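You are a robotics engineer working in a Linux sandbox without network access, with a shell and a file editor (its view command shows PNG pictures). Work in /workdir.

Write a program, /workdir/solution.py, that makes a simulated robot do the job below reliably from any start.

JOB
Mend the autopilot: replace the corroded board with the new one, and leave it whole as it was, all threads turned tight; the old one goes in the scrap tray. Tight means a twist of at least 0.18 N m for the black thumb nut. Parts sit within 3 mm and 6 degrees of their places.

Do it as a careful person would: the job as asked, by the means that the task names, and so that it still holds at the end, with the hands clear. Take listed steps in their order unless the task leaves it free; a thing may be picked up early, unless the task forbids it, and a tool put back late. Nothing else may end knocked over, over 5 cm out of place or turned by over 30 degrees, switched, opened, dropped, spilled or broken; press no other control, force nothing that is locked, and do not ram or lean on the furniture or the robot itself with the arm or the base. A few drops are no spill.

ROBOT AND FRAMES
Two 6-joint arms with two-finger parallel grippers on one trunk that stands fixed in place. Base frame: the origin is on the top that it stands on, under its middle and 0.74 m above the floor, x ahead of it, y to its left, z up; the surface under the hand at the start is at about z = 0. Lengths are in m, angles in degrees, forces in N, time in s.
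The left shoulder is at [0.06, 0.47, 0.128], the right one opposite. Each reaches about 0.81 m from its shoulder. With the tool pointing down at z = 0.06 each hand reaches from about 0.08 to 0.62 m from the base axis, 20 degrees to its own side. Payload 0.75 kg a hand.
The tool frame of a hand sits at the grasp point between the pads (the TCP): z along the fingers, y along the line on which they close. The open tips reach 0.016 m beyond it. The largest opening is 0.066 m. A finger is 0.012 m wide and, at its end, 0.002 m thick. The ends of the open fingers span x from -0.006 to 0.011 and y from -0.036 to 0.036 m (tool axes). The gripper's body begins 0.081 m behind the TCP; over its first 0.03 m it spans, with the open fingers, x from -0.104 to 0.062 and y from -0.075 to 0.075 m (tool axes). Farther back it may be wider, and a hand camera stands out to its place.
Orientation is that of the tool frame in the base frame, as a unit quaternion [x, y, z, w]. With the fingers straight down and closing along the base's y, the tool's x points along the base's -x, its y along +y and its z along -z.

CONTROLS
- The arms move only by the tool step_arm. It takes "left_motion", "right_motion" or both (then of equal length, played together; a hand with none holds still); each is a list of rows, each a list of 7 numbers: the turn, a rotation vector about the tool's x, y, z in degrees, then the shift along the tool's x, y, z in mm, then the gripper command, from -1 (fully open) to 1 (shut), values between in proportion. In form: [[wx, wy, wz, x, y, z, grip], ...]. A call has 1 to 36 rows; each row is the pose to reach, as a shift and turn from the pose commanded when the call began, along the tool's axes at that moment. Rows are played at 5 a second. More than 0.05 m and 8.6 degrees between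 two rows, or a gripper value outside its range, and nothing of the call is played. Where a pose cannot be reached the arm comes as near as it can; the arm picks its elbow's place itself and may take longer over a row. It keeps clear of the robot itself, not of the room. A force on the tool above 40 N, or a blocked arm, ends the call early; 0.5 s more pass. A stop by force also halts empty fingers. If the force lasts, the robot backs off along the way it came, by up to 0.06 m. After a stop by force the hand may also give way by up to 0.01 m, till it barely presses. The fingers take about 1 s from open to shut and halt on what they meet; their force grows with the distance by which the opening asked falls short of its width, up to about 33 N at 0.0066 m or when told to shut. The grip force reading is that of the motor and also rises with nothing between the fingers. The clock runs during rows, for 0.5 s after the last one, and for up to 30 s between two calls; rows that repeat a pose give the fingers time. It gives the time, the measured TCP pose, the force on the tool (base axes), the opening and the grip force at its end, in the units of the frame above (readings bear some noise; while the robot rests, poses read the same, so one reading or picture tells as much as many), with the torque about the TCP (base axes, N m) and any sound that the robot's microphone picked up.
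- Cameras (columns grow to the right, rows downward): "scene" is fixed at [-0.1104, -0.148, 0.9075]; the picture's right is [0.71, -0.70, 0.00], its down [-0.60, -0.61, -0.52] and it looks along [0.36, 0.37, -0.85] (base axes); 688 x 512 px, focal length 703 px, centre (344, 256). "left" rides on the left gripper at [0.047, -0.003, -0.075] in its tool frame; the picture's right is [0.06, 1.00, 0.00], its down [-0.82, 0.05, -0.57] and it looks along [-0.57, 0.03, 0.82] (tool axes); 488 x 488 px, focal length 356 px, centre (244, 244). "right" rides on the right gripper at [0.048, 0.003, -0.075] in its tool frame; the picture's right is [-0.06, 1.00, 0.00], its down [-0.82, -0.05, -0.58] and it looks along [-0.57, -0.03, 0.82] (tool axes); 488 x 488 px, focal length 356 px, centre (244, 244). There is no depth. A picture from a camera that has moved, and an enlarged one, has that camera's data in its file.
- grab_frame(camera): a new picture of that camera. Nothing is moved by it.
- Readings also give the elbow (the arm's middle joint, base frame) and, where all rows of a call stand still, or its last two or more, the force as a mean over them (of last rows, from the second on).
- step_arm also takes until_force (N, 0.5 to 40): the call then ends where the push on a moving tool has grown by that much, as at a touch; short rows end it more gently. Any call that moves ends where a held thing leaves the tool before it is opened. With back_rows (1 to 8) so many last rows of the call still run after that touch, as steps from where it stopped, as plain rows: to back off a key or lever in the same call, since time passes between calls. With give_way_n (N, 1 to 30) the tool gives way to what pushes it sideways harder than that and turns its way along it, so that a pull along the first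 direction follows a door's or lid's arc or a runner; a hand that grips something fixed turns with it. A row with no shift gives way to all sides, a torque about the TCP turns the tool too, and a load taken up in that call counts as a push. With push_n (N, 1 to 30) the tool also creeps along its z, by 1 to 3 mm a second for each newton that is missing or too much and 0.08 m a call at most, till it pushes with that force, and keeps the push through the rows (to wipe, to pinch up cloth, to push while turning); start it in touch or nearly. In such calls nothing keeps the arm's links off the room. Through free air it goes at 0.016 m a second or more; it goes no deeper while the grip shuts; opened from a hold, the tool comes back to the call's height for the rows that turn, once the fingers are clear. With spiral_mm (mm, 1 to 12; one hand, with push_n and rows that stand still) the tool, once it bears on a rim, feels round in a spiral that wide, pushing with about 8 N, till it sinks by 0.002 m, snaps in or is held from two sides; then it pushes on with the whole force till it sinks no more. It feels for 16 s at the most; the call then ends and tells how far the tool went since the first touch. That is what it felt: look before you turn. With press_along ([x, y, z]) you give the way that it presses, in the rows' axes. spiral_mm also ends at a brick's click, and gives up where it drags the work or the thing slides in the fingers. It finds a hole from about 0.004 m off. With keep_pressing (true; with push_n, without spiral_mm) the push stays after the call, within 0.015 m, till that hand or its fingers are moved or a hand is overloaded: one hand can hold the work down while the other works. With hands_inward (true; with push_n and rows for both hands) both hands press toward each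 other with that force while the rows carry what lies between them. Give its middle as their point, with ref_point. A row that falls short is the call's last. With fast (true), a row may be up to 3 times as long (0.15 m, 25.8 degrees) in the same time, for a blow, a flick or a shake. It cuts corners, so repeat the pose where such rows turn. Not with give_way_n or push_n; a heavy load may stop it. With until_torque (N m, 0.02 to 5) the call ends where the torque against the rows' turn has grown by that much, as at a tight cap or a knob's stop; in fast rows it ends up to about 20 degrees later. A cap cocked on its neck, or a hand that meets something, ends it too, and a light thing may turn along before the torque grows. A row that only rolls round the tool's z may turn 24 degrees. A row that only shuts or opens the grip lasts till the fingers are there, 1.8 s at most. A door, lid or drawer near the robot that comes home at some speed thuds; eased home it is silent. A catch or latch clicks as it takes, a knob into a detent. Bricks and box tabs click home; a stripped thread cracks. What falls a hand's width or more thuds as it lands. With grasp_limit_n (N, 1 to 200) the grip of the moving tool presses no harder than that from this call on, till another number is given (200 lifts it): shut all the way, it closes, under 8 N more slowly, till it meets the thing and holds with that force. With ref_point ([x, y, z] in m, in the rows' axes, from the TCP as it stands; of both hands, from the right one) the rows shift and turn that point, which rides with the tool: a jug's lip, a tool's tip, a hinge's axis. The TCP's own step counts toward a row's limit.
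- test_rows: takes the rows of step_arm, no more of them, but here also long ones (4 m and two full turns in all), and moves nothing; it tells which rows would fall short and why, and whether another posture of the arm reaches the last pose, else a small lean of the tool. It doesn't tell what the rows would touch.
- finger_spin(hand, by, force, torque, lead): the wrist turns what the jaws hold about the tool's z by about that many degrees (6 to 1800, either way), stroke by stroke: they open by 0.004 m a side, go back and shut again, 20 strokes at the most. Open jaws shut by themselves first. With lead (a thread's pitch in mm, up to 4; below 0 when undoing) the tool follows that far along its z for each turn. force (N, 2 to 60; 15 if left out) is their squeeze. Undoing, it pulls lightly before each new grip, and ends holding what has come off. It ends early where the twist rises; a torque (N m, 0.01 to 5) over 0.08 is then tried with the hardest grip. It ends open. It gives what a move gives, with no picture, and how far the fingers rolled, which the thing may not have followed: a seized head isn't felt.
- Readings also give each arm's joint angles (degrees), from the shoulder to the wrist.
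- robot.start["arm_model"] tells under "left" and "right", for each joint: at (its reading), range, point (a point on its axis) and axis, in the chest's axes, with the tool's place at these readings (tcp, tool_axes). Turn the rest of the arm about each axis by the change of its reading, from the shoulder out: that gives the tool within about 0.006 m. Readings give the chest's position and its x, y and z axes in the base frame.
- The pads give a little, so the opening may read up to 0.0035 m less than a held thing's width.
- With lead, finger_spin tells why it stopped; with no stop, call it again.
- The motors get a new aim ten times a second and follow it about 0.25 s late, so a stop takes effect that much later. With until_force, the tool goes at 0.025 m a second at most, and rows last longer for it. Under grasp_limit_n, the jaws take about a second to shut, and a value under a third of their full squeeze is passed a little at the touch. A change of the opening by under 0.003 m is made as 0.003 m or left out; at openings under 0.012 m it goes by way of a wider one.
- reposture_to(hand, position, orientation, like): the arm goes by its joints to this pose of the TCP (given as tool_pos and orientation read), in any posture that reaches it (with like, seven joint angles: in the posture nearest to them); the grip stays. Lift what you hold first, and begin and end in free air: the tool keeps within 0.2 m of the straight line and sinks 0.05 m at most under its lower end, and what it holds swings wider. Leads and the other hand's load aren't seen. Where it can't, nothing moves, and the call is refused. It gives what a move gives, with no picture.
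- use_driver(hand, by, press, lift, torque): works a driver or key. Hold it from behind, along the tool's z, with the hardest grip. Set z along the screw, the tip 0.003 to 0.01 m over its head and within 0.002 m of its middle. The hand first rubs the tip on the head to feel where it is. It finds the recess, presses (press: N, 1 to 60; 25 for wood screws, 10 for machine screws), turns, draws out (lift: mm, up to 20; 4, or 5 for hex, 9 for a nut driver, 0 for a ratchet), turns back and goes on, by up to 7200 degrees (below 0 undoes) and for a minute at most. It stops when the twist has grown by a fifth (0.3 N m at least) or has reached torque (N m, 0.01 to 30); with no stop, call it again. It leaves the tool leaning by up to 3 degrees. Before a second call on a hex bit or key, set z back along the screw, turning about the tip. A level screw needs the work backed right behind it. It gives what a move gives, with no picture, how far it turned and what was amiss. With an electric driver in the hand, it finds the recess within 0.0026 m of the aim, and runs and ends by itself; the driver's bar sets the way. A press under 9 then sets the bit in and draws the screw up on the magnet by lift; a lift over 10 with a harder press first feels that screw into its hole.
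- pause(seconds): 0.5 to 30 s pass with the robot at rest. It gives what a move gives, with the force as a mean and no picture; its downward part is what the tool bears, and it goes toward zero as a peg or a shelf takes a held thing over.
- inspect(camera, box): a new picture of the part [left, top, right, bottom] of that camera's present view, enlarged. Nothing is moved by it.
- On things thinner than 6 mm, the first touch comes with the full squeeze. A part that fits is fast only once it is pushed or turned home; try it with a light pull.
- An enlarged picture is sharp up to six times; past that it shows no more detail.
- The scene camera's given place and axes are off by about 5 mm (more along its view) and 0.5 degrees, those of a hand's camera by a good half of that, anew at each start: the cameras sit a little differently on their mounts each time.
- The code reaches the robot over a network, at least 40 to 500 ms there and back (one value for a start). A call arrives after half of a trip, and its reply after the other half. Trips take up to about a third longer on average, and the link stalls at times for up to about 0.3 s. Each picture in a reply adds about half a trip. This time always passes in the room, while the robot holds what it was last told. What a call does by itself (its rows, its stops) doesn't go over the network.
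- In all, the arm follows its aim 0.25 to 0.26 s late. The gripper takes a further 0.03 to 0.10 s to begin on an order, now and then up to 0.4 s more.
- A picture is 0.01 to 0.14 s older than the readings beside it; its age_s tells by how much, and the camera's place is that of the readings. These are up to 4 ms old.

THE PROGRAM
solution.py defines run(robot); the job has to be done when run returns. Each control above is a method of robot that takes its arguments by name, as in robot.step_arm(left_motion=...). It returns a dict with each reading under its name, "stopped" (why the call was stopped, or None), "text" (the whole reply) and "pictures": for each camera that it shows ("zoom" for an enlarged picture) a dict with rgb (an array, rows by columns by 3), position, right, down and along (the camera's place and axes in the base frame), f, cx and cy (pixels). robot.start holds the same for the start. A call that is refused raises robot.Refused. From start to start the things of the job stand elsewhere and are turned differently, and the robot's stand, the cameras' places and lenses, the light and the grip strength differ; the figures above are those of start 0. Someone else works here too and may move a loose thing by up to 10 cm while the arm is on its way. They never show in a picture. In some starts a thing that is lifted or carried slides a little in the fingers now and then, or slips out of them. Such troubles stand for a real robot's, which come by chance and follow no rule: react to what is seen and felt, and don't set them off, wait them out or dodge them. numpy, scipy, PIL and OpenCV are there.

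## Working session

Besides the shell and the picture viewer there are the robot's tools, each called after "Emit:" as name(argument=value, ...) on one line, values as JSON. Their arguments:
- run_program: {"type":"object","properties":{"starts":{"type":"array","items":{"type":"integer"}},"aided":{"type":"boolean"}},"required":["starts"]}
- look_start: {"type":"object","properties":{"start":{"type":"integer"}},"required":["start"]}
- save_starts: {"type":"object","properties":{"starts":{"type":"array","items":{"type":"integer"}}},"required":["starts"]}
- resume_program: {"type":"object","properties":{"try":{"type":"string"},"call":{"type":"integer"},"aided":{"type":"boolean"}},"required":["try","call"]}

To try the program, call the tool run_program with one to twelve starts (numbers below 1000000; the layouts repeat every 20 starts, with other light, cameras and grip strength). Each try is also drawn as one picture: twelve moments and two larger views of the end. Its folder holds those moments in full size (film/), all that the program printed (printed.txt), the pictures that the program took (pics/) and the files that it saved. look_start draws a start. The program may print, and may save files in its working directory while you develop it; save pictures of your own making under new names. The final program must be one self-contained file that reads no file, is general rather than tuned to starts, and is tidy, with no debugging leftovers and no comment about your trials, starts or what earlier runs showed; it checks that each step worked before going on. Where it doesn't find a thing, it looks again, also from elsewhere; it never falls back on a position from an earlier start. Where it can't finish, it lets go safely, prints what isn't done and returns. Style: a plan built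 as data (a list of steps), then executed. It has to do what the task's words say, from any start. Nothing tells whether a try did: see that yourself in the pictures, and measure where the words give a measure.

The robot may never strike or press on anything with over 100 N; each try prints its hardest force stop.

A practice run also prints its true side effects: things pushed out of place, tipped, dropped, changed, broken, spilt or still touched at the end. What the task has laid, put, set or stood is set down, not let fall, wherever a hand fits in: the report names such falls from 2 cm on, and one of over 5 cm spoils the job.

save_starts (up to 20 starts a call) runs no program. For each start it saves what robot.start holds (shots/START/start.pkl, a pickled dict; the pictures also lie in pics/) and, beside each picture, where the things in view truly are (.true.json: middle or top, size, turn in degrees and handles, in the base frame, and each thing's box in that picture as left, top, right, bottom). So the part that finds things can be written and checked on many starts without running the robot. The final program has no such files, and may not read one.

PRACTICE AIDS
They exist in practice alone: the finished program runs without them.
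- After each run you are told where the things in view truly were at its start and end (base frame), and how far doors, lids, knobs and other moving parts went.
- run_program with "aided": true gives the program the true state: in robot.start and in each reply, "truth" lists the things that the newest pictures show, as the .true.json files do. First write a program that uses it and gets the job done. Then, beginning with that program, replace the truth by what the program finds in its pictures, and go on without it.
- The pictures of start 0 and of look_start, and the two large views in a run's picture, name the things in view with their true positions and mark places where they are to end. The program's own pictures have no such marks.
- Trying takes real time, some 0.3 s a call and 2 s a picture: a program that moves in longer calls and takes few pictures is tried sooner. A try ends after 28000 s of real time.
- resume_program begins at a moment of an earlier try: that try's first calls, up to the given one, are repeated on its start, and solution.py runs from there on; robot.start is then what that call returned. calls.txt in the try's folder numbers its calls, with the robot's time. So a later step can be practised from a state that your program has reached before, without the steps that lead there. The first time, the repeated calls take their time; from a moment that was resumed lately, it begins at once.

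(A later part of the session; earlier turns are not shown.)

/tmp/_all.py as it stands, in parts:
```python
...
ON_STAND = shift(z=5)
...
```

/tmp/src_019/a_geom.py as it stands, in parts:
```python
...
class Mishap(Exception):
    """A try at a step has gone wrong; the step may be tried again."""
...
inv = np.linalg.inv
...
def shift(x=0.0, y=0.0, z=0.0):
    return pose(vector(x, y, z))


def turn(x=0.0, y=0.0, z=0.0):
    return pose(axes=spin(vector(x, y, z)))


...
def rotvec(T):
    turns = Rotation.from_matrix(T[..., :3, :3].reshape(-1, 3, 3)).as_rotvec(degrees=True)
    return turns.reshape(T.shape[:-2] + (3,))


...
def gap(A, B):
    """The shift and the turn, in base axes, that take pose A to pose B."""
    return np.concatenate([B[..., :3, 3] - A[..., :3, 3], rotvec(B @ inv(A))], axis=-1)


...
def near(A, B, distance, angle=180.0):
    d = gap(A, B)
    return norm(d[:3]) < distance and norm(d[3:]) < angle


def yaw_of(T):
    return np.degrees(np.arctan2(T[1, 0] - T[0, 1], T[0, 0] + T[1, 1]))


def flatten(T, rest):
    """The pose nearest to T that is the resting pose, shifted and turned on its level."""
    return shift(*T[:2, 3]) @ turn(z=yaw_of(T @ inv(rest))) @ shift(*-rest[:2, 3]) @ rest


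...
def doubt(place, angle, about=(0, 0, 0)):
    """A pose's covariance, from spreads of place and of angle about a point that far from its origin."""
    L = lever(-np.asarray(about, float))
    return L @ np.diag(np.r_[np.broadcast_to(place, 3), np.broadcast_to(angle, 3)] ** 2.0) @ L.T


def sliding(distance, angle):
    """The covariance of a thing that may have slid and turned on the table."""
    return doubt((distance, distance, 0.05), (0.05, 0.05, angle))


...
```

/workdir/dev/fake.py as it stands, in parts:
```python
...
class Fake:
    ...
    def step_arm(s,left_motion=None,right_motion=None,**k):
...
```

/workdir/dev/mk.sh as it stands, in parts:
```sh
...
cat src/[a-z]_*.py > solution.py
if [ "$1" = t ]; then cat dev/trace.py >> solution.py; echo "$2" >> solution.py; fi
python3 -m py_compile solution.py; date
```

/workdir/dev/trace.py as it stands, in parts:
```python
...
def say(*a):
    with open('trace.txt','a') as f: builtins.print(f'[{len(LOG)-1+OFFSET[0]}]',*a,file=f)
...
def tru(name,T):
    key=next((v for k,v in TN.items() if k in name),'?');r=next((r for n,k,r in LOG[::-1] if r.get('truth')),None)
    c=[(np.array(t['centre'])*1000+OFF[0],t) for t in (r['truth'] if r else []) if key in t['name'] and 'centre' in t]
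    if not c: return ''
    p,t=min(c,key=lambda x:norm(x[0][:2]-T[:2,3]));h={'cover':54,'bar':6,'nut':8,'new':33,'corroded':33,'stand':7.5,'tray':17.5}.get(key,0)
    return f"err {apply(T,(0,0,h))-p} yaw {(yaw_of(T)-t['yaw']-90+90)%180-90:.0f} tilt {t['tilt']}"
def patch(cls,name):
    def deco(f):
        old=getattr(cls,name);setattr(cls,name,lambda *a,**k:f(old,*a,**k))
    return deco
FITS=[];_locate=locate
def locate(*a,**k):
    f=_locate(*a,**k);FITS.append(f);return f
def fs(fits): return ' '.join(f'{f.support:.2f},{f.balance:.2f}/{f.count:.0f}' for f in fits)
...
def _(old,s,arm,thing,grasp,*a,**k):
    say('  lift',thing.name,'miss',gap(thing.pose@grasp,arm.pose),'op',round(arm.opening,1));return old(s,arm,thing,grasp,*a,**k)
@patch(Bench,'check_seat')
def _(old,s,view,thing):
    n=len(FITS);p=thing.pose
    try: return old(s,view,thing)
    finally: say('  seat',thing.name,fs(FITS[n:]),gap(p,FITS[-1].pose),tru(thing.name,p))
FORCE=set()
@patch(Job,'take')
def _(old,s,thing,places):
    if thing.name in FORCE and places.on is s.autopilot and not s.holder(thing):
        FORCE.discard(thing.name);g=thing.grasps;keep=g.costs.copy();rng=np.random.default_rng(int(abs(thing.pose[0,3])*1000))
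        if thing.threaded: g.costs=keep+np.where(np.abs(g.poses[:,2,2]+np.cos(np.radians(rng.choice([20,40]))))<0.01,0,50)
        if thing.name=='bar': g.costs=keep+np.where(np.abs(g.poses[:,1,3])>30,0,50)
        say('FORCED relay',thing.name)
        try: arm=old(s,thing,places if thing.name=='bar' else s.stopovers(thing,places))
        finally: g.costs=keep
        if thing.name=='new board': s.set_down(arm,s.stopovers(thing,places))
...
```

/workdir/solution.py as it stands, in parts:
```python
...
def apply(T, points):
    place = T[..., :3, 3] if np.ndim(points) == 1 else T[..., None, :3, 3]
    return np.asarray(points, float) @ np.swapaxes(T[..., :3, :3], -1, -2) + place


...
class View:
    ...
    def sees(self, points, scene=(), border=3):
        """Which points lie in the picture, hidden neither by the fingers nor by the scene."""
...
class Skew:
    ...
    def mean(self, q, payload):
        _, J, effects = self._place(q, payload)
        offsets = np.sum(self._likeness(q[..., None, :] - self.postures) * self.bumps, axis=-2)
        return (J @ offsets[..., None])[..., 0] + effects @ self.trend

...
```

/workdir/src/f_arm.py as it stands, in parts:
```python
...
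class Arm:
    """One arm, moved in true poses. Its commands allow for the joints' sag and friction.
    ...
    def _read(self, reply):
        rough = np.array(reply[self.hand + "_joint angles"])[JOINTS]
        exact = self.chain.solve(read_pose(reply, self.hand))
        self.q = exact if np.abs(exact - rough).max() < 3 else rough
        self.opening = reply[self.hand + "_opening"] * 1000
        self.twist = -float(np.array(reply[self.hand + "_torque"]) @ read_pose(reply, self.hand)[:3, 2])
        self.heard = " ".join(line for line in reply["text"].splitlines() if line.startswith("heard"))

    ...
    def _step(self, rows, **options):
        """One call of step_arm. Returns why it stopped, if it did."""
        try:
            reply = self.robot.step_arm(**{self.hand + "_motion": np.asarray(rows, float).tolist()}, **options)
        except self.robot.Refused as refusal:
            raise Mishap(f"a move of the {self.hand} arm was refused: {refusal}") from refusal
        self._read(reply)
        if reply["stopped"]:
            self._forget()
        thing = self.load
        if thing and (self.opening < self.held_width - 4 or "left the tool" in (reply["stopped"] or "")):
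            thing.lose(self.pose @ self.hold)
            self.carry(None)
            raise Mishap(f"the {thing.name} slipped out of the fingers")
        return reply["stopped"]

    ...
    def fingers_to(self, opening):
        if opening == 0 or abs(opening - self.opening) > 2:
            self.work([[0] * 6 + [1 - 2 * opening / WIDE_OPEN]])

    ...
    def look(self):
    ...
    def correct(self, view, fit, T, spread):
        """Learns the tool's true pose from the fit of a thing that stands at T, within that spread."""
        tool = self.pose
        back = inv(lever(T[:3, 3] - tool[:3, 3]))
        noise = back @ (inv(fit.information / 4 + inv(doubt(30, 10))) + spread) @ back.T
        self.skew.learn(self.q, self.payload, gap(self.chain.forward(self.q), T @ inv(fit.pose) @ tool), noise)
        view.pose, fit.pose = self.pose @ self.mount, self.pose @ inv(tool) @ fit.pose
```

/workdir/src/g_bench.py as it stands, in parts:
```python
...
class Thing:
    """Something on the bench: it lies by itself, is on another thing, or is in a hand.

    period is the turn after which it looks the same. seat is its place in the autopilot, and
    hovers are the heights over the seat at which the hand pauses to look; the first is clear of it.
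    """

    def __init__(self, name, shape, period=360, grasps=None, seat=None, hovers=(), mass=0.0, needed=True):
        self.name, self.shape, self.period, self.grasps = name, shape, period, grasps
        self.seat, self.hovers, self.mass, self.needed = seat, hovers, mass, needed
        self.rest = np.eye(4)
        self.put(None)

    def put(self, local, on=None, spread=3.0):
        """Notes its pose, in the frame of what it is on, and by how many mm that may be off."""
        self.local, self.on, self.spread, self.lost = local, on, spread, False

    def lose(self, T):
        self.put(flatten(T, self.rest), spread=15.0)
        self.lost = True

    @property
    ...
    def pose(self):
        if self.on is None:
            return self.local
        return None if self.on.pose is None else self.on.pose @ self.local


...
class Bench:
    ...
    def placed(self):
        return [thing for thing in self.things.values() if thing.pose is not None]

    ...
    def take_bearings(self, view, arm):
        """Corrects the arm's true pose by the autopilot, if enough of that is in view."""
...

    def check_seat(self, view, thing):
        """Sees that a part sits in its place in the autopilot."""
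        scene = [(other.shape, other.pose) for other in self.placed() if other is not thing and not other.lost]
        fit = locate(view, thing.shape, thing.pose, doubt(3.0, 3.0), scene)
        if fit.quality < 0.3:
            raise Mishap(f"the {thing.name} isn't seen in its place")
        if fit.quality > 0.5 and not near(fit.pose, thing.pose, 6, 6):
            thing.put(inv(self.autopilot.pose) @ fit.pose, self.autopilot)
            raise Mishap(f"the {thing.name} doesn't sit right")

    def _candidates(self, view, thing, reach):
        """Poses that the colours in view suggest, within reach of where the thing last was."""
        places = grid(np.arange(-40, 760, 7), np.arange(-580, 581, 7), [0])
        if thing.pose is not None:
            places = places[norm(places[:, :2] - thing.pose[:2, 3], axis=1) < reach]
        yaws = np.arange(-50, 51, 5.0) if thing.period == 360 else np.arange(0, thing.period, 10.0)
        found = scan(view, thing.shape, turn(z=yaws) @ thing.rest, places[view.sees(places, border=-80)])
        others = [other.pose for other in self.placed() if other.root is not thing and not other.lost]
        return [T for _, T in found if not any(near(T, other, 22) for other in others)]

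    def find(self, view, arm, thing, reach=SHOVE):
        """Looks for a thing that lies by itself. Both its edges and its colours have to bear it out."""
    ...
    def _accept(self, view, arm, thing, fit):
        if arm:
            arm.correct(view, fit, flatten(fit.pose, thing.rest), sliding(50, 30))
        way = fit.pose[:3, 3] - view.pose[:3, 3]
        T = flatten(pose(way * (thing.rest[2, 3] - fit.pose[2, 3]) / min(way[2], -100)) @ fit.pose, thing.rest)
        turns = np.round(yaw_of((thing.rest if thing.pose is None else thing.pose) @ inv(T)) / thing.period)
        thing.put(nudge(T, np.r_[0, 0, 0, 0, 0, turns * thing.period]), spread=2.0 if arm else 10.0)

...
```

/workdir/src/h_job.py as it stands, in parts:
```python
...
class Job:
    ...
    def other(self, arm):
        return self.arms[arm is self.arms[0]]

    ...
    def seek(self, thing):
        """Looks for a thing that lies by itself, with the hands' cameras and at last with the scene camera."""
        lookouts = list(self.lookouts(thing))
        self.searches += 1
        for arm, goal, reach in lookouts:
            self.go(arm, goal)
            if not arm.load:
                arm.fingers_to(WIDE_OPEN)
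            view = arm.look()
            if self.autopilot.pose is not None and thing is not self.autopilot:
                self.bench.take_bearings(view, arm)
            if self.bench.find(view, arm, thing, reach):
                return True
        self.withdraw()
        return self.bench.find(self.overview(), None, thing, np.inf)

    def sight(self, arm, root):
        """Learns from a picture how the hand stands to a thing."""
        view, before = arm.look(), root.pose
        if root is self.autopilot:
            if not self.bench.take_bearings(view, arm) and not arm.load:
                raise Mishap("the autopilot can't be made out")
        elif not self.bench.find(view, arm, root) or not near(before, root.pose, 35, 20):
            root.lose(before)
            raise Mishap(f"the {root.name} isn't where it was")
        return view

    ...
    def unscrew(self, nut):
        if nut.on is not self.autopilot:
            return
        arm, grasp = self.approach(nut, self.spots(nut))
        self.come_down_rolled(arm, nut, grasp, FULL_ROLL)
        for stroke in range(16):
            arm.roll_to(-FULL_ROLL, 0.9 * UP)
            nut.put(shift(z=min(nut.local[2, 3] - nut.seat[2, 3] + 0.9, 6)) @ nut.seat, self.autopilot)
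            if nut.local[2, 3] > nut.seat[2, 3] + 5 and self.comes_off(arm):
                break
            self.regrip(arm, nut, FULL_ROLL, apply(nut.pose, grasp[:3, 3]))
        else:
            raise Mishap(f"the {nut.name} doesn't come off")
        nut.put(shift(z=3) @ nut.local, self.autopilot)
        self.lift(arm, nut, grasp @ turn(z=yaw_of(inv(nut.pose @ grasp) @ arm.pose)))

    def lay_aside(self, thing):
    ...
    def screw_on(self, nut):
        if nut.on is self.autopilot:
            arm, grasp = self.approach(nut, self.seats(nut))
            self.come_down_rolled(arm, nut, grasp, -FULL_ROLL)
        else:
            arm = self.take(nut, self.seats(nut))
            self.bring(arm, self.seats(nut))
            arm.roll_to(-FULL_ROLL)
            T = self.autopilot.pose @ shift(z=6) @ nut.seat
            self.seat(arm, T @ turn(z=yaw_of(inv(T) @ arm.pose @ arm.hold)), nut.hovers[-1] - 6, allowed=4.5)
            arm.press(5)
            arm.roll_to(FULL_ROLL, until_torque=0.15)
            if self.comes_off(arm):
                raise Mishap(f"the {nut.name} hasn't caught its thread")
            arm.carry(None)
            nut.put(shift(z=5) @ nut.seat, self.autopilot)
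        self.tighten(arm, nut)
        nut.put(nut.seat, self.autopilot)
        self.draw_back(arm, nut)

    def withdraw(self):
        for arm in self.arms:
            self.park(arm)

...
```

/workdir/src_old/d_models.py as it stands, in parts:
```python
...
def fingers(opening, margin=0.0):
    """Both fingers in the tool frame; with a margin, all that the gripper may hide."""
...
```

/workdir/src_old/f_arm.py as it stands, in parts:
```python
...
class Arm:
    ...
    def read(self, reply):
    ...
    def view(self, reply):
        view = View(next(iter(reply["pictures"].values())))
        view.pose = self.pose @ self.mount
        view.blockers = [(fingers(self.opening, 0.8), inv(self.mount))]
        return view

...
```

Emit:
resume_program(try="022_start60", call=345, aided=true)

```text
start 60: the program ran to its end; ended at 859 s after 62 calls; force stops 0; side effects: none; picture: runs/023_start60/film.png
truly, at the start (base frame, m): autopilot cover middle [0.36, 0.05, 0.07], turned -90.0 degrees; new board middle [0.283, -0.166, 0.038], turned -73.0 degrees; black thumb nut middle [0.36, 0.126, 0.112], turned -90.0 degrees; black thumb nut middle [0.36, -0.026, 0.112], turned -90.0 degrees; scrap tray top [0.276, 0.384, 0.004], turned -70.0 degrees; board stand middle [0.283, -0.166, 0.008], turned -73.0 degrees; scrap tray middle [0.276, 0.384, 0.018], turned -70.0 degrees; leaflet middle [0.602, 0.049, 0.133], turned -109.0 degrees
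truly, at the end (base frame, m): autopilot cover middle [0.36, 0.051, 0.07], turned -90.0 degrees; black thumb nut middle [0.36, 0.126, 0.112], turned 134.0 degrees; black thumb nut middle [0.36, -0.026, 0.112], turned 37.0 degrees; corroded board middle [0.276, 0.381, 0.037], turned -40.0 degrees; scrap tray top [0.276, 0.384, 0.004], turned -70.0 degrees; board stand middle [0.283, -0.165, 0.008], turned -73.0 degrees; leaflet middle [0.602, 0.049, 0.133], turned -109.0 degrees; scrap tray middle [0.276, 0.384, 0.018], turned -70.0 degrees
[372] left nut 57.9:-0.39 54.6:-0.32 51.8:-0.38 49.2:-0.34 45.5:-0.26 42.6:-0.27 39.4:-0.2 36.5:-0.25 33.4:-0.23 30.6:-0.19 27.5:-0.14 24.5:-0.21 21.6:-0.12 18.3:-0.15 -1.8:-0.12 -21.6:-0.08
[403] right nut 57.6:-0.43 54.4:-0.33 51.3:-0.35 48.3:-0.3 45.1:-0.25 42.0:-0.16 39.0:-0.17 36.1:-0.15 32.9:-0.14 29.9:-0.14 27.1:-0.09 23.7:-0.09 20.9:-0.07 17.7:-0.13 -2.1:-0.11 -21.8:-0.09
```

```bash
cd /workdir; python3 - <<'E'
def rep(a,b):
    global s
    assert s.count(a)==1,a
    s=s.replace(a,b)
s=open('src/g_bench.py').read()
rep('''    hovers are the heights over the seat at which the hand pauses to look; the first is clear of it.
''','''    hovers are the heights over the seat at which the hand pauses to look; the first is clear of it.
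    fast tells whether it is screwed on.
''')
rep('''        self.rest = np.eye(4)
''','''        self.fast = self.threaded
''')
rep("self.put(flatten(T, self.rest), spread=15.0)","self.put(flatten(T), spread=15.0)")
rep("turn(z=yaws) @ thing.rest, places","turn(z=yaws), places")
rep("arm.correct(view, fit, flatten(fit.pose, thing.rest), sliding(50, 30))","arm.correct(view, fit, flatten(fit.pose), sliding(50, 30))")
rep("T = flatten(pose(way * (thing.rest[2, 3] - fit.pose[2, 3]) / min(way[2], -100)) @ fit.pose, thing.rest)","T = flatten(pose(-way * fit.pose[2, 3] / min(way[2], -100)) @ fit.pose)")
rep("yaw_of((thing.rest if thing.pose is None else thing.pose) @ inv(T))","yaw_of((np.eye(4) if thing.pose is None else thing.pose) @ inv(T))")
rep(s[s.index('    def check_seat'):s.index('    def _candidates')],'''    def _fit_part(self, view, thing, T, spread):
        scene = [(other.shape, other.pose) for other in self.placed() if other is not thing and not other.lost]
        return locate(view, thing.shape, T, doubt(spread, 3.0), scene)

    def check_seat(self, view, thing):
        """Sees that a part sits in its place in the autopilot."""
        fit = self._fit_part(view, thing, thing.pose, 3.0)
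        if fit.quality < 0.3:
            raise Mishap(f"the {thing.name} isn't seen in its place")
        if fit.quality > 0.5 and not near(fit.pose, thing.pose, 6, 6):
            thing.put(inv(self.autopilot.pose) @ fit.pose, self.autopilot)
            raise Mishap(f"the {thing.name} doesn't sit right")

    def fallen_back(self, view, thing):
        """Looks for a part that has slipped out of the fingers in its seat or on its stand."""
        for local, on in self.homes(thing):
            for height in (4, 22):
                T = shift(z=height) @ on.pose @ local
                fit = self._fit_part(view, thing, T, (3, 3, 6))
                if fit.quality > 0.55 and fit.count > 20 and near(fit.pose, T, 15, 15):
                    thing.put(inv(on.pose) @ fit.pose, on)
                    return True
        return False

    def homes(self, thing):
        seats = [] if thing.seat is None else [(thing.seat, self.autopilot)]
        return seats + [(ON_STAND, self["stand"])] * (thing is self["new board"])

''')
open('src/g_bench.py','w').write(s)
s=open('src/a_geom.py').read()
rep('''def flatten(T, rest):
    """The pose nearest to T that is the resting pose, shifted and turned on its level."""
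    return shift(*T[:2, 3]) @ turn(z=yaw_of(T @ inv(rest))) @ shift(*-rest[:2, 3]) @ rest
''','''def flatten(T):
    """The pose nearest to T that stands upright on the table."""
    return shift(*T[:2, 3]) @ turn(z=yaw_of(T))
''')
open('src/a_geom.py','w').write(s)
s=open('src/h_job.py').read()
rep('''            if self.bench.find(view, arm, thing, reach):
''','''            if self.bench.fallen_back(view, thing) or self.bench.find(view, arm, thing, reach):
''')
rep('''        if nut.on is not self.autopilot:
            return
''','''        if not nut.fast:
            return
''')
rep('''        nut.put(shift(z=3) @ nut.local, self.autopilot)
''','''        nut.put(shift(z=3) @ nut.local, self.autopilot)
        nut.fast = False
''')
rep('''        if nut.on is self.autopilot:
            arm, grasp''','''        if nut.fast:
            arm, grasp''')
rep('''            nut.put(shift(z=5) @ nut.seat, self.autopilot)
''','''            nut.put(shift(z=5) @ nut.seat, self.autopilot)
            nut.fast = True
''')
open('src/h_job.py','w').write(s)
s=open('dev/trace.py').read()
rep('''    say('  lift',thing.name,'miss',gap(thing.pose@grasp,arm.pose),'op',round(arm.opening,1));return old(s,arm,thing,grasp,*a,**k)
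''','''    say('  lift',thing.name,'miss',gap(thing.pose@grasp,arm.pose),'op',round(arm.opening,1))
    COUNT[thing.name]=COUNT.get(thing.name,0)+1
    rng=np.random.default_rng(int(abs(arm.pose[0,3])*1000))
    if SLIP and rng.random()<SLIP and COUNT[thing.name]<4:
        g=Arm.glide
        def glide(self,goal,**k):
            Arm.glide=g;h=rng.uniform(8,22);say('FORCED slip',thing.name,round(h));g(self,shift(z=h)@self.pose,pace=9)
            self._read(self.robot.step_arm(**{self.hand+'_motion':[[0]*6+[1-2*(self.opening+6)/66]]}))
            self.grip=1-2*self.opening/66;g(self,shift(z=25)@self.pose);self.fingers_to(0)
        Arm.glide=glide
    return old(s,arm,thing,grasp,*a,**k)
COUNT={};SLIP=0
@patch(Bench,'fallen_back')
def _(old,s,view,thing):
    n=len(FITS);ok=old(s,view,thing);say('  fallen back',thing.name,ok,fs(FITS[n:]),*([thing.on.name,thing.local[:3,3],rotvec(thing.local),tru(thing.name,thing.pose)] if ok else []));return ok
''')
open('dev/trace.py','w').write(s)
E
grep -n "\.rest" src/*.py; OMP_NUM_THREADS=1 python3 dev/fake.py 3 | cut -c1-100; bash dev/mk.sh t "SLIP=0.3"
```

```text
3 calls 189 rows 1787 pics 44 cpu 17.2 left nut:l lean 0 y-90 e-0.8/0.4 ->(130,-60,-120) | right nut
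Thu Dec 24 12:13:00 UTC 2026
```

Emit:
run_program(starts=[74,75,76,77,78,79,80,81], aided=true)

```text
start 74: the program ran to its end; ended at 940 s after 444 calls; force stops 0; side effects: none; picture: runs/024_start74/film.png
truly, at the start (base frame, m): autopilot cover middle [0.31, 0.15, 0.07], turned -90.0 degrees; new board middle [0.361, -0.025, 0.038], turned -95.0 degrees; black thumb nut middle [0.31, 0.226, 0.112], turned -90.0 degrees; black thumb nut middle [0.31, 0.074, 0.112], turned -90.0 degrees; scrap tray top [0.313, 0.49, 0.004], turned -64.0 degrees; scrap tray middle [0.313, 0.49, 0.018], turned -64.0 degrees
truly, at the end (base frame, m): autopilot cover middle [0.31, 0.15, 0.07], turned -90.0 degrees; black thumb nut middle [0.31, 0.226, 0.112], turned 27.0 degrees; black thumb nut middle [0.31, 0.074, 0.112], turned -15.0 degrees; corroded board middle [0.314, 0.488, 0.037], turned -19.0 degrees; scrap tray top [0.313, 0.49, 0.004], turned -64.0 degrees; scrap tray middle [0.313, 0.49, 0.018], turned -64.0 degrees; leaflet middle [0.587, 0.193, 0.133], turned -85.0 degrees
[94]   the right nut slipped out of the fingers
[210]   the bar slipped out of the fingers
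[227]   the bar slipped out of the fingers
[267]   the cover slipped out of the fingers
[288]   the cover slipped out of the fingers

start 75: the program ran to its end; ended at 809 s after 362 calls; force stops 0; side effects: none; picture: runs/024_start75/film.png
truly, at the start (base frame, m): autopilot cover middle [0.36, 0.05, 0.07], turned -90.0 degrees; new board middle [0.366, -0.162, 0.038], turned -99.0 degrees; black thumb nut middle [0.36, 0.126, 0.112], turned -90.0 degrees; black thumb nut middle [0.36, -0.026, 0.112], turned -90.0 degrees; scrap tray top [0.234, 0.302, 0.004], turned -113.0 degrees; board stand middle [0.366, -0.162, 0.008], turned -99.0 degrees; scrap tray middle [0.234, 0.302, 0.018], turned -113.0 degrees; leaflet middle [0.614, 0.133, 0.133], turned -81.0 degrees
truly, at the end (base frame, m): autopilot cover middle [0.36, 0.05, 0.07], turned -90.0 degrees; black thumb nut middle [0.36, 0.126, 0.112], turned -48.0 degrees; black thumb nut middle [0.36, -0.026, 0.112], turned 75.0 degrees; corroded board middle [0.233, 0.303, 0.037], turned 157.0 degrees; scrap tray top [0.234, 0.302, 0.004], turned -113.0 degrees; scrap tray middle [0.234, 0.302, 0.018], turned -113.0 degrees; board stand middle [0.366, -0.163, 0.008], turned -99.0 degrees
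[99]   the right nut slipped out of the fingers

start 76: the program ran to its end; ended at 643 s after 294 calls; force stops 0; side effects: none; picture: runs/024_start76/film.png
truly, at the start (base frame, m): autopilot cover middle [0.21, 0.0, 0.07], turned -90.0 degrees; new board middle [0.28, -0.262, 0.038], turned -61.0 degrees; black thumb nut middle [0.21, 0.076, 0.112], turned -90.0 degrees; black thumb nut middle [0.21, -0.076, 0.112], turned -90.0 degrees; scrap tray top [0.182, 0.235, 0.004], turned -129.0 degrees; leaflet middle [0.437, 0.121, 0.133], turned -104.0 degrees; board stand middle [0.28, -0.262, 0.008], turned -61.0 degrees; scrap tray middle [0.182, 0.235, 0.018], turned -129.0 degrees
truly, at the end (base frame, m): retaining bar middle [0.21, 0.001, 0.093], turned -90.0 degrees; autopilot cover middle [0.448, -0.358, 0.054], turned -90.0 degrees; compass board middle [0.21, 0.042, 0.053], turned -90.0 degrees; processor board middle [0.21, -0.042, 0.053], turned -90.0 degrees; new board middle [0.21, 0.0, 0.053], turned -90.0 degrees; black thumb nut middle [0.315, 0.398, 0.008], turned -16.0 degrees; black thumb nut middle [0.138, -0.203, 0.008], turned -142.0 degrees; corroded board middle [0.184, 0.236, 0.037], turned 141.0 degrees; scrap tray top [0.183, 0.235, 0.004], turned -129.0 degrees; board stand middle [0.281, -0.266, 0.008], turned -64.0 degrees; scrap tray middle [0.183, 0.235, 0.018], turned -129.0 degrees; leaflet middle [0.437, 0.121, 0.133], turned -104.0 degrees
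[178]   the new board slipped out of the fingers
[195]   the new board slipped out of the fingers
[206]   the new board isn't where it was
[245]   the bar slipped out of the fingers
[279]   the cover isn't where it was
[287]   the autopilot can't be made out
[288]   the autopilot can't be made out
[289]   the autopilot can't be made out
[290]   the autopilot can't be made out
[291]   the autopilot can't be made out
[292]   the autopilot can't be made out
[293]   the autopilot can't be made out
[294] STOPPED 8 tries have failed

start 77: the program ran to its end; ended at 975 s after 407 calls; force stops 0; side effects: none; picture: runs/024_start77/film.png
truly, at the start (base frame, m): autopilot cover middle [0.21, 0.0, 0.07], turned -90.0 degrees; new board middle [0.267, -0.186, 0.038], turned -52.0 degrees; black thumb nut middle [0.21, 0.076, 0.112], turned -90.0 degrees; black thumb nut middle [0.21, -0.076, 0.112], turned -90.0 degrees; scrap tray top [0.12, 0.226, 0.004], turned -51.0 degrees; leaflet middle [0.48, -0.019, 0.133], turned -85.0 degrees; board stand middle [0.267, -0.186, 0.008], turned -52.0 degrees; scrap tray middle [0.12, 0.226, 0.018], turned -51.0 degrees
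truly, at the end (base frame, m): autopilot cover middle [0.21, 0.001, 0.07], turned -90.0 degrees; black thumb nut middle [0.21, 0.076, 0.112], turned 33.0 degrees; black thumb nut middle [0.21, -0.076, 0.112], turned 141.0 degrees; corroded board middle [0.12, 0.224, 0.037], turned -97.0 degrees; scrap tray top [0.121, 0.226, 0.004], turned -51.0 degrees; board stand middle [0.267, -0.187, 0.008], turned -52.0 degrees; scrap tray middle [0.121, 0.226, 0.018], turned -51.0 degrees
[137]   the bar slipped out of the fingers
[250]   the cover slipped out of the fingers
[288]   the right nut slipped out of the fingers

start 78: the program ran to its end; ended at 376 s after 118 calls; force stops 0; side effects: none; picture: runs/024_start78/film.png
truly, at the start (base frame, m): autopilot cover middle [0.36, 0.05, 0.07], turned -90.0 degrees; new board middle [0.301, -0.197, 0.038], turned -113.0 degrees; black thumb nut middle [0.36, 0.126, 0.112], turned -90.0 degrees; black thumb nut middle [0.36, -0.026, 0.112], turned -90.0 degrees; scrap tray top [0.223, 0.274, 0.004], turned -54.0 degrees; scrap tray middle [0.223, 0.274, 0.018], turned -54.0 degrees; board stand middle [0.301, -0.197, 0.008], turned -113.0 degrees; leaflet middle [0.613, 0.097, 0.133], turned -95.0 degrees
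truly, at the end (base frame, m): autopilot cover middle [0.36, 0.05, 0.07], turned -90.0 degrees; new board middle [0.301, -0.197, 0.038], turned -113.0 degrees; black thumb nut middle [0.37, 0.112, 0.118], turned 33.0 degrees; black thumb nut middle [0.36, -0.026, 0.112], turned -90.0 degrees; scrap tray top [0.223, 0.274, 0.004], turned -54.0 degrees; scrap tray middle [0.223, 0.274, 0.018], turned -54.0 degrees; board stand middle [0.301, -0.197, 0.008], turned -113.0 degrees
[49]   the left nut slipped out of the fingers
[118] STOPPED the left nut is nowhere to be seen

start 79: the program ran to its end; ended at 1706 s after 701 calls; force stops 0; side effects: none; picture: runs/024_start79/film.png
truly, at the start (base frame, m): autopilot cover middle [0.36, -0.05, 0.07], turned -90.0 degrees; new board middle [0.21, -0.249, 0.038], turned -75.0 degrees; black thumb nut middle [0.36, 0.026, 0.112], turned -90.0 degrees; black thumb nut middle [0.36, -0.126, 0.112], turned -90.0 degrees; scrap tray top [0.349, 0.328, 0.004], turned -91.0 degrees; board stand middle [0.21, -0.249, 0.008], turned -75.0 degrees; leaflet middle [0.584, 0.006, 0.133], turned -77.0 degrees; scrap tray middle [0.349, 0.328, 0.018], turned -91.0 degrees
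truly, at the end (base frame, m): autopilot cover middle [0.36, -0.049, 0.07], turned -90.0 degrees; black thumb nut middle [0.36, 0.026, 0.112], turned 89.0 degrees; black thumb nut middle [0.36, -0.126, 0.112], turned -26.0 degrees; corroded board middle [0.352, 0.327, 0.037], turned -77.0 degrees; scrap tray top [0.35, 0.328, 0.004], turned -91.0 degrees; scrap tray middle [0.35, 0.328, 0.018], turned -91.0 degrees; board stand middle [0.209, -0.251, 0.008], turned -74.0 degrees
[50]   the left nut slipped out of the fingers
[65]   the left nut slipped out of the fingers
[197]   the new board slipped out of the fingers
[255]   the cover isn't where it was
[272]   the cover slipped out of the fingers
[379]   the left nut hasn't caught its thread
[391]   the left nut hasn't caught its thread
[423]   the left nut hasn't caught its thread
[429]   the left arm can't reach that far
[461]   the left nut hasn't caught its thread
[541]   the left nut doesn't get tight
[619]   the left nut doesn't get tight
[697]   the left nut doesn't get tight
[701] STOPPED 8 tries have failed

start 80: the program ran to its end; ended at 383 s after 137 calls; force stops 0; side effects: none; picture: runs/024_start80/film.png
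truly, at the start (base frame, m): autopilot cover middle [0.36, 0.05, 0.07], turned -90.0 degrees; new board middle [0.283, -0.166, 0.038], turned -73.0 degrees; black thumb nut middle [0.36, 0.126, 0.112], turned -90.0 degrees; black thumb nut middle [0.36, -0.026, 0.112], turned -90.0 degrees; scrap tray top [0.276, 0.384, 0.004], turned -70.0 degrees; board stand middle [0.283, -0.166, 0.008], turned -73.0 degrees; scrap tray middle [0.276, 0.384, 0.018], turned -70.0 degrees; leaflet middle [0.602, 0.049, 0.133], turned -109.0 degrees
truly, at the end (base frame, m): autopilot cover middle [0.36, 0.05, 0.07], turned -90.0 degrees; new board middle [0.283, -0.166, 0.038], turned -73.0 degrees; black thumb nut middle [0.366, 0.109, 0.118], turned 16.0 degrees; black thumb nut middle [0.36, -0.026, 0.112], turned -90.0 degrees; scrap tray top [0.276, 0.384, 0.004], turned -70.0 degrees; scrap tray middle [0.276, 0.384, 0.018], turned -70.0 degrees; board stand middle [0.283, -0.166, 0.008], turned -73.0 degrees
[47]   the left nut slipped out of the fingers
[69]   the left nut slipped out of the fingers
[137] STOPPED the left nut is nowhere to be seen

start 81: the program ran to its end; ended at 1040 s after 406 calls; force stops 0; side effects: none; picture: runs/024_start81/film.png
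truly, at the start (base frame, m): autopilot cover middle [0.31, 0.0, 0.07], turned -90.0 degrees; new board middle [0.241, -0.271, 0.038], turned -101.0 degrees; black thumb nut middle [0.31, 0.076, 0.112], turned -90.0 degrees; black thumb nut middle [0.31, -0.076, 0.112], turned -90.0 degrees; scrap tray top [0.133, 0.239, 0.004], turned -66.0 degrees; leaflet middle [0.52, -0.122, 0.133], turned -77.0 degrees; board stand middle [0.241, -0.271, 0.008], turned -101.0 degrees; scrap tray middle [0.133, 0.239, 0.018], turned -66.0 degrees
truly, at the end (base frame, m): autopilot cover middle [0.311, -0.001, 0.07], turned -90.0 degrees; black thumb nut middle [0.31, 0.076, 0.112], turned -76.0 degrees; black thumb nut middle [0.31, -0.076, 0.112], turned 160.0 degrees; corroded board middle [0.136, 0.238, 0.037], turned 130.0 degrees; scrap tray top [0.133, 0.238, 0.004], turned -66.0 degrees; board stand middle [0.241, -0.276, 0.008], turned -101.0 degrees; scrap tray middle [0.133, 0.238, 0.018], turned -66.0 degrees; leaflet middle [0.52, -0.122, 0.133], turned -77.0 degrees
[95]   the right nut slipped out of the fingers
[129]   the cover slipped out of the fingers
[206]   the new board slipped out of the fingers
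```

```bash
cd /workdir; awk '/STEP 12/,0' runs/024_start76/trace.txt | cut -c1-180 | head -22; echo; grep -E "left nut" runs/024_start79/trace.txt | grep -vE "PRINT|STEP" | cut -c1-190 | head -30; awk '/^\[(4[6-9][0-9]|5[0-4][0-9])\]/' runs/024_start79/trace.txt | grep roll | cut -c1-70 | awk 'NR%2==0' | head -24
```

```text
[273] STEP 12 put the cover back t 592.2 wall 519
[274]   choose cover right lean 10 yaw 90
[276]   find cover right True 0.83,0.74/257 agr 1.00 [ 462.5 -297.3    0. ] 0 moved [0.3 0.5 0.3] err [-1.7  2.8  0. ] yaw 0 tilt 0
[279]   find cover right True 0.08,0.06/25 0.08,0.08/18 0.47,0.33/102 0.10,0.10/46 agr 0.88 [ 392.7 -314.5    0. ] -90 moved [-69.8 -17.1 -89.9] err [-49.5  49.7   0. ] yaw -90 til
[279] PRINT   the cover isn't where it was
[284]   bearings right True 0.74,0.70/70 [ 0.3 -0.9 -0.2 -0.1 -0.1 -0. ] at [ 459.1 -369.4  290.8]
[284]   fallen back cover True 0.60,0.49/28 0.64,0.54/30 autopilot [-3.  -0.4 42.9] [-0.1 -1.3  0.1] err [-242.2  357.8   42.9] yaw -0 tilt 0
[284]   choose cover left lean 10 yaw -90
[287]   bearings left False 0.19,0.14/59 [ 0.  0.  0. -0.  0. -0.] at [196.3   6.  239.4]
[287] PRINT   the autopilot can't be made out
[287]   choose cover left lean 10 yaw -90
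[288]   bearings left False 0.20,0.16/62 [ 0.  0.  0. -0.  0. -0.] at [196.3   6.  239.4]
[288] PRINT   the autopilot can't be made out
[288]   choose cover left lean 10 yaw -90
[289]   bearings left False 0.19,0.12/61 [ 0.  0.  0. -0.  0. -0.] at [196.3   6.  239.4]
[289] PRINT   the autopilot can't be made out
[289]   choose cover left lean 10 yaw -90
[290]   bearings left False 0.19,0.13/61 [ 0.  0.  0. -0.  0. -0.] at [196.3   6.  239.4]
[290] PRINT   the autopilot can't be made out
[290]   choose cover left lean 10 yaw -90
[291]   bearings left False 0.19,0.11/60 [ 0.  0.  0. -0.  0. -0.] at [196.3   6.  239.4]
[291] PRINT   the autopilot can't be made out

[6]   choose left nut left lean 0 yaw -90
[46]   lift left nut miss [ 0.   0.6  2.9  0.1 -0.1  0. ] op 26.6
[46] FORCED slip left nut 20
[54]   fallen back left nut True 0.81,0.68/32 autopilot [  0.3  75.  107.3] [0.4 0.5 0.1] err [ 0.1 -1.1 -2.7] yaw -67 tilt 0
[55]   choose left nut left lean 0 yaw -90
[63]   lift left nut miss [-0.6 -0.  -2.2  0.3  0.5  0. ] op 26.6
[71]   fallen back left nut False 0.03,0.09/0 0.00,0.00/0
[71]   find left nut right True 0.06,0.06/2 0.90,0.80/27 0.34,0.22/9 0.29,0.16/8 agr 1.00 [209.6  38.6   0. ] 0 moved [20.5 70.9 -0.3] err [-0.7 -1.4  0. ] yaw -83 tilt 180
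[355]   choose left nut left lean 0 yaw -90
[358]   find left nut left True 0.76,0.71/49 agr 1.00 [209.3  42.    0. ] 0 moved [-0.3  3.4  0.1] err [-1.  2. -0.] yaw -83 tilt 180
[361]   find left nut left True 0.61,0.53/54 agr 1.00 [209.5  41.7   0. ] 0 moved [ 0.2 -0.2  0.1] err [-0.9  1.8  0. ] yaw -83 tilt 180
[363]   lift left nut miss [ 1.7  0.1  0.5  0.6 -0.1  0. ] op 26.3
[366]   hold left nut 0.52,0.45/53 0.63,0.55/61 [-1.3  0.1  2.9 -0.1  2.9 -0. ] err [-0.2 -0.  -3.2] yaw -83 tilt 180
[368]   hold left nut 0.58,0.52/57 0.62,0.55/61 0.62,0.56/62 [ 0.  -0.  -0.1  0.  -0.  -0. ] err [-0.3 -0.2 -3.7] yaw -83 tilt 177
[382]   hold left nut 0.60,0.55/59 0.64,0.58/63 [ 0.4  0.1 -0.2  0.1  2.8 -0. ] err [ 0.  -1.3 -3.5] yaw -82 tilt 177
[384]   hold left nut 0.62,0.56/60 0.61,0.59/60 [ 0.   0.  -0.3  0.   0.  -0. ] err [ 0.1 -0.5 -2.9] yaw -83 tilt 174
[394]   hold left nut 0.66,0.63/64 0.67,0.64/66 [-0.1  0.   0.2 -0.1  0.   0. ] err [-0.7 -0.5 -3.4] yaw -82 tilt 174
[400]   find left nut left True 0.64,0.59/49 agr 1.00 [189.2 -28.7   0. ] 0 moved [-0.8  1.3  0.1] err [-1.1  1.4 -1. ] yaw -82 tilt 178
[400]   choose left nut left lean 0 yaw -60
[402]   find left nut left True 0.76,0.70/48 agr 1.00 [188.6 -28.9   0. ] 0 moved [-0.5 -0.2 -0. ] err [-1.7  1.2 -1. ] yaw -82 tilt 178
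[405]   find left nut left True 0.59,0.49/54 0.58,0.50/52 agr 1.00 [188.6 -28.8   0. ] 0 moved [-0.   0.1  0.1] err [-1.7  1.3 -1. ] yaw -82 tilt 178
[407]   lift left nut miss [-1.6  0.4  0.7  0.   0.3 -0.2] op 26.0
[410]   hold left nut 0.54,0.45/53 0.64,0.60/60 [-0.9  0.2  2.4 -0.1  5.3 -0. ] err [-0.6  0.1 -2.5] yaw -81 tilt 179
[412]   hold left nut 0.59,0.55/55 0.63,0.60/60 0.63,0.59/57 [-0.   0.1 -0.1 -0.2  0.   0. ] err [-0.7 -0.7 -2.6] yaw -81 tilt 175
[426]   hold left nut 0.61,0.57/56 0.66,0.62/56 [ 0.5 -0.1  1.1  0.1  3.4 -0. ] err [-0.2 -0.1 -2.6] yaw -76 tilt 177
[428]   hold left nut 0.61,0.57/53 0.61,0.57/54 [ 0.   0.  -0.2 -0.   0.   0. ] err [-0.4 -0.6 -2.5] yaw -76 tilt 173
[433]   hold left nut 0.67,0.64/56 0.68,0.65/58 [-0.1 -0.1  0.4  0.2  0.  -0. ] err [-0.9  0.6 -1.8] yaw -76 tilt 173
[439]   find left nut left True 0.66,0.59/50 0.27,0.25/9 agr 1.00 [188.6 -29.1   0. ] 0 moved [-1.4  0.9 -0.3] err [-1.7  1.  -1. ] yaw -76 tilt 177
[439]   choose left nut left lean 0 yaw -60
[441]   find left nut left True 0.74,0.66/46 agr 1.00 [188.7 -28.9   0. ] 0 moved [ 0.1  0.2 -0. ] err [-1.6  1.2 -1. ] yaw -76 tilt 177
[467]   roll -159 twist -0.10 op 26.0 [357.1  42.4 138.9]
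[481]   roll 159 twist 0.06 op 26.6 [358.5  34.2 127. ]
[489]   roll 159 twist 0.10 op 26.0 [356.2  35.2 129.3]
[497]   roll 159 twist 0.08 op 26.3 [355.8  36.7 122.2]
[505]   roll 160 twist 0.09 op 26.9 [355.6  36.2 122.4]
[513]   roll 160 twist 0.07 op 26.9 [355.2  36.2 123. ]
[521]   roll 160 twist 0.10 op 26.6 [355.9  35.8 121.9]
[529]   roll 159 twist 0.06 op 26.6 [357.1  35.3 122.5]
[537]   roll 159 twist 0.09 op 26.9 [355.6  36.8 122. ]
```

```bash
cd /workdir; python3 - <<'E'
def rep(a,b):
    global s
    assert s.count(a)==1,a
    s=s.replace(a,b)
s=open('src/g_bench.py').read()
rep('''        self.local, self.on, self.spread, self.lost = local, on, spread, False

    def lose(self, T):
        self.put(flatten(T), spread=15.0)
        self.lost = True
''','''        self.local, self.on, self.spread = local, on, spread
        self.lost = self.slipped = False

    def lose(self, T, slipped=False):
        """Notes that it has to be looked for, starting from T."""
        self.put(flatten(T), spread=15.0)
        self.lost, self.slipped = True, slipped
''')
rep(s[s.index('    def fallen_back'):s.index('    def _candidates')],'''    def fallen_back(self, view, thing):
        """Looks in its seat, or on its stand, for a part that has slipped out of the fingers."""
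        homes = [(thing.seat, self.autopilot)]
        if thing is self["new board"]:
            homes.append((ON_STAND, self["stand"]))
        for local, on in homes:
            for T in shift(z=[4, 22]) @ on.pose @ local:
                if view.sees(apply(T, thing.shape.frame)).mean() > 0.7:
                    fit = self._fit_part(view, thing, T, (3, 3, 6))
                    if fit.quality > 0.55 and fit.count > 20 and near(fit.pose, T, 15, 15):
                        thing.put(inv(on.pose) @ fit.pose, on)
                        return True
        return False

''')
rep('''        if arm:
            arm.correct(view, fit, flatten''','''        if arm and fit.quality > 0.5:
            arm.correct(view, fit, flatten''')
open('src/g_bench.py','w').write(s)
s=open('src/f_arm.py').read()
rep("thing.lose(self.pose @ self.hold)","thing.lose(self.pose @ self.hold, slipped=True)")
open('src/f_arm.py','w').write(s)
s=open('src/h_job.py').read()
rep("if self.bench.fallen_back(view, thing) or self","if thing.slipped and self.bench.fallen_back(view, thing) or self")
rep('''and not arm.load:
                raise Mishap("the autopilot can't be made out")''','''and not arm.load:
                self.withdraw()
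                self.bench.take_bearings(arm.look(), arm)
                raise Mishap("the autopilot can't be made out")''')
open('src/h_job.py','w').write(s)
E
bash dev/mk.sh; awk 'length>120' solution.py | wc -l; awk 'length>120{print FNR": "length}' solution.py | tr '\n' ' '; python3 -m pyflakes solution.py 2>&1 | head; wc -l solution.py
```

```text
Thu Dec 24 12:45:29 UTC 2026
20
250: 124 313: 126 473: 128 509: 123 515: 121 522: 126 530: 123 555: 124 590: 121 601: 125 684: 124 723: 122 813: 121 922: 123 957: 131 1202: 128 1379: 121 1585: 137 1604: 135 1651: 125 
python3.13: No module named pyflakes
1721 solution.py
```

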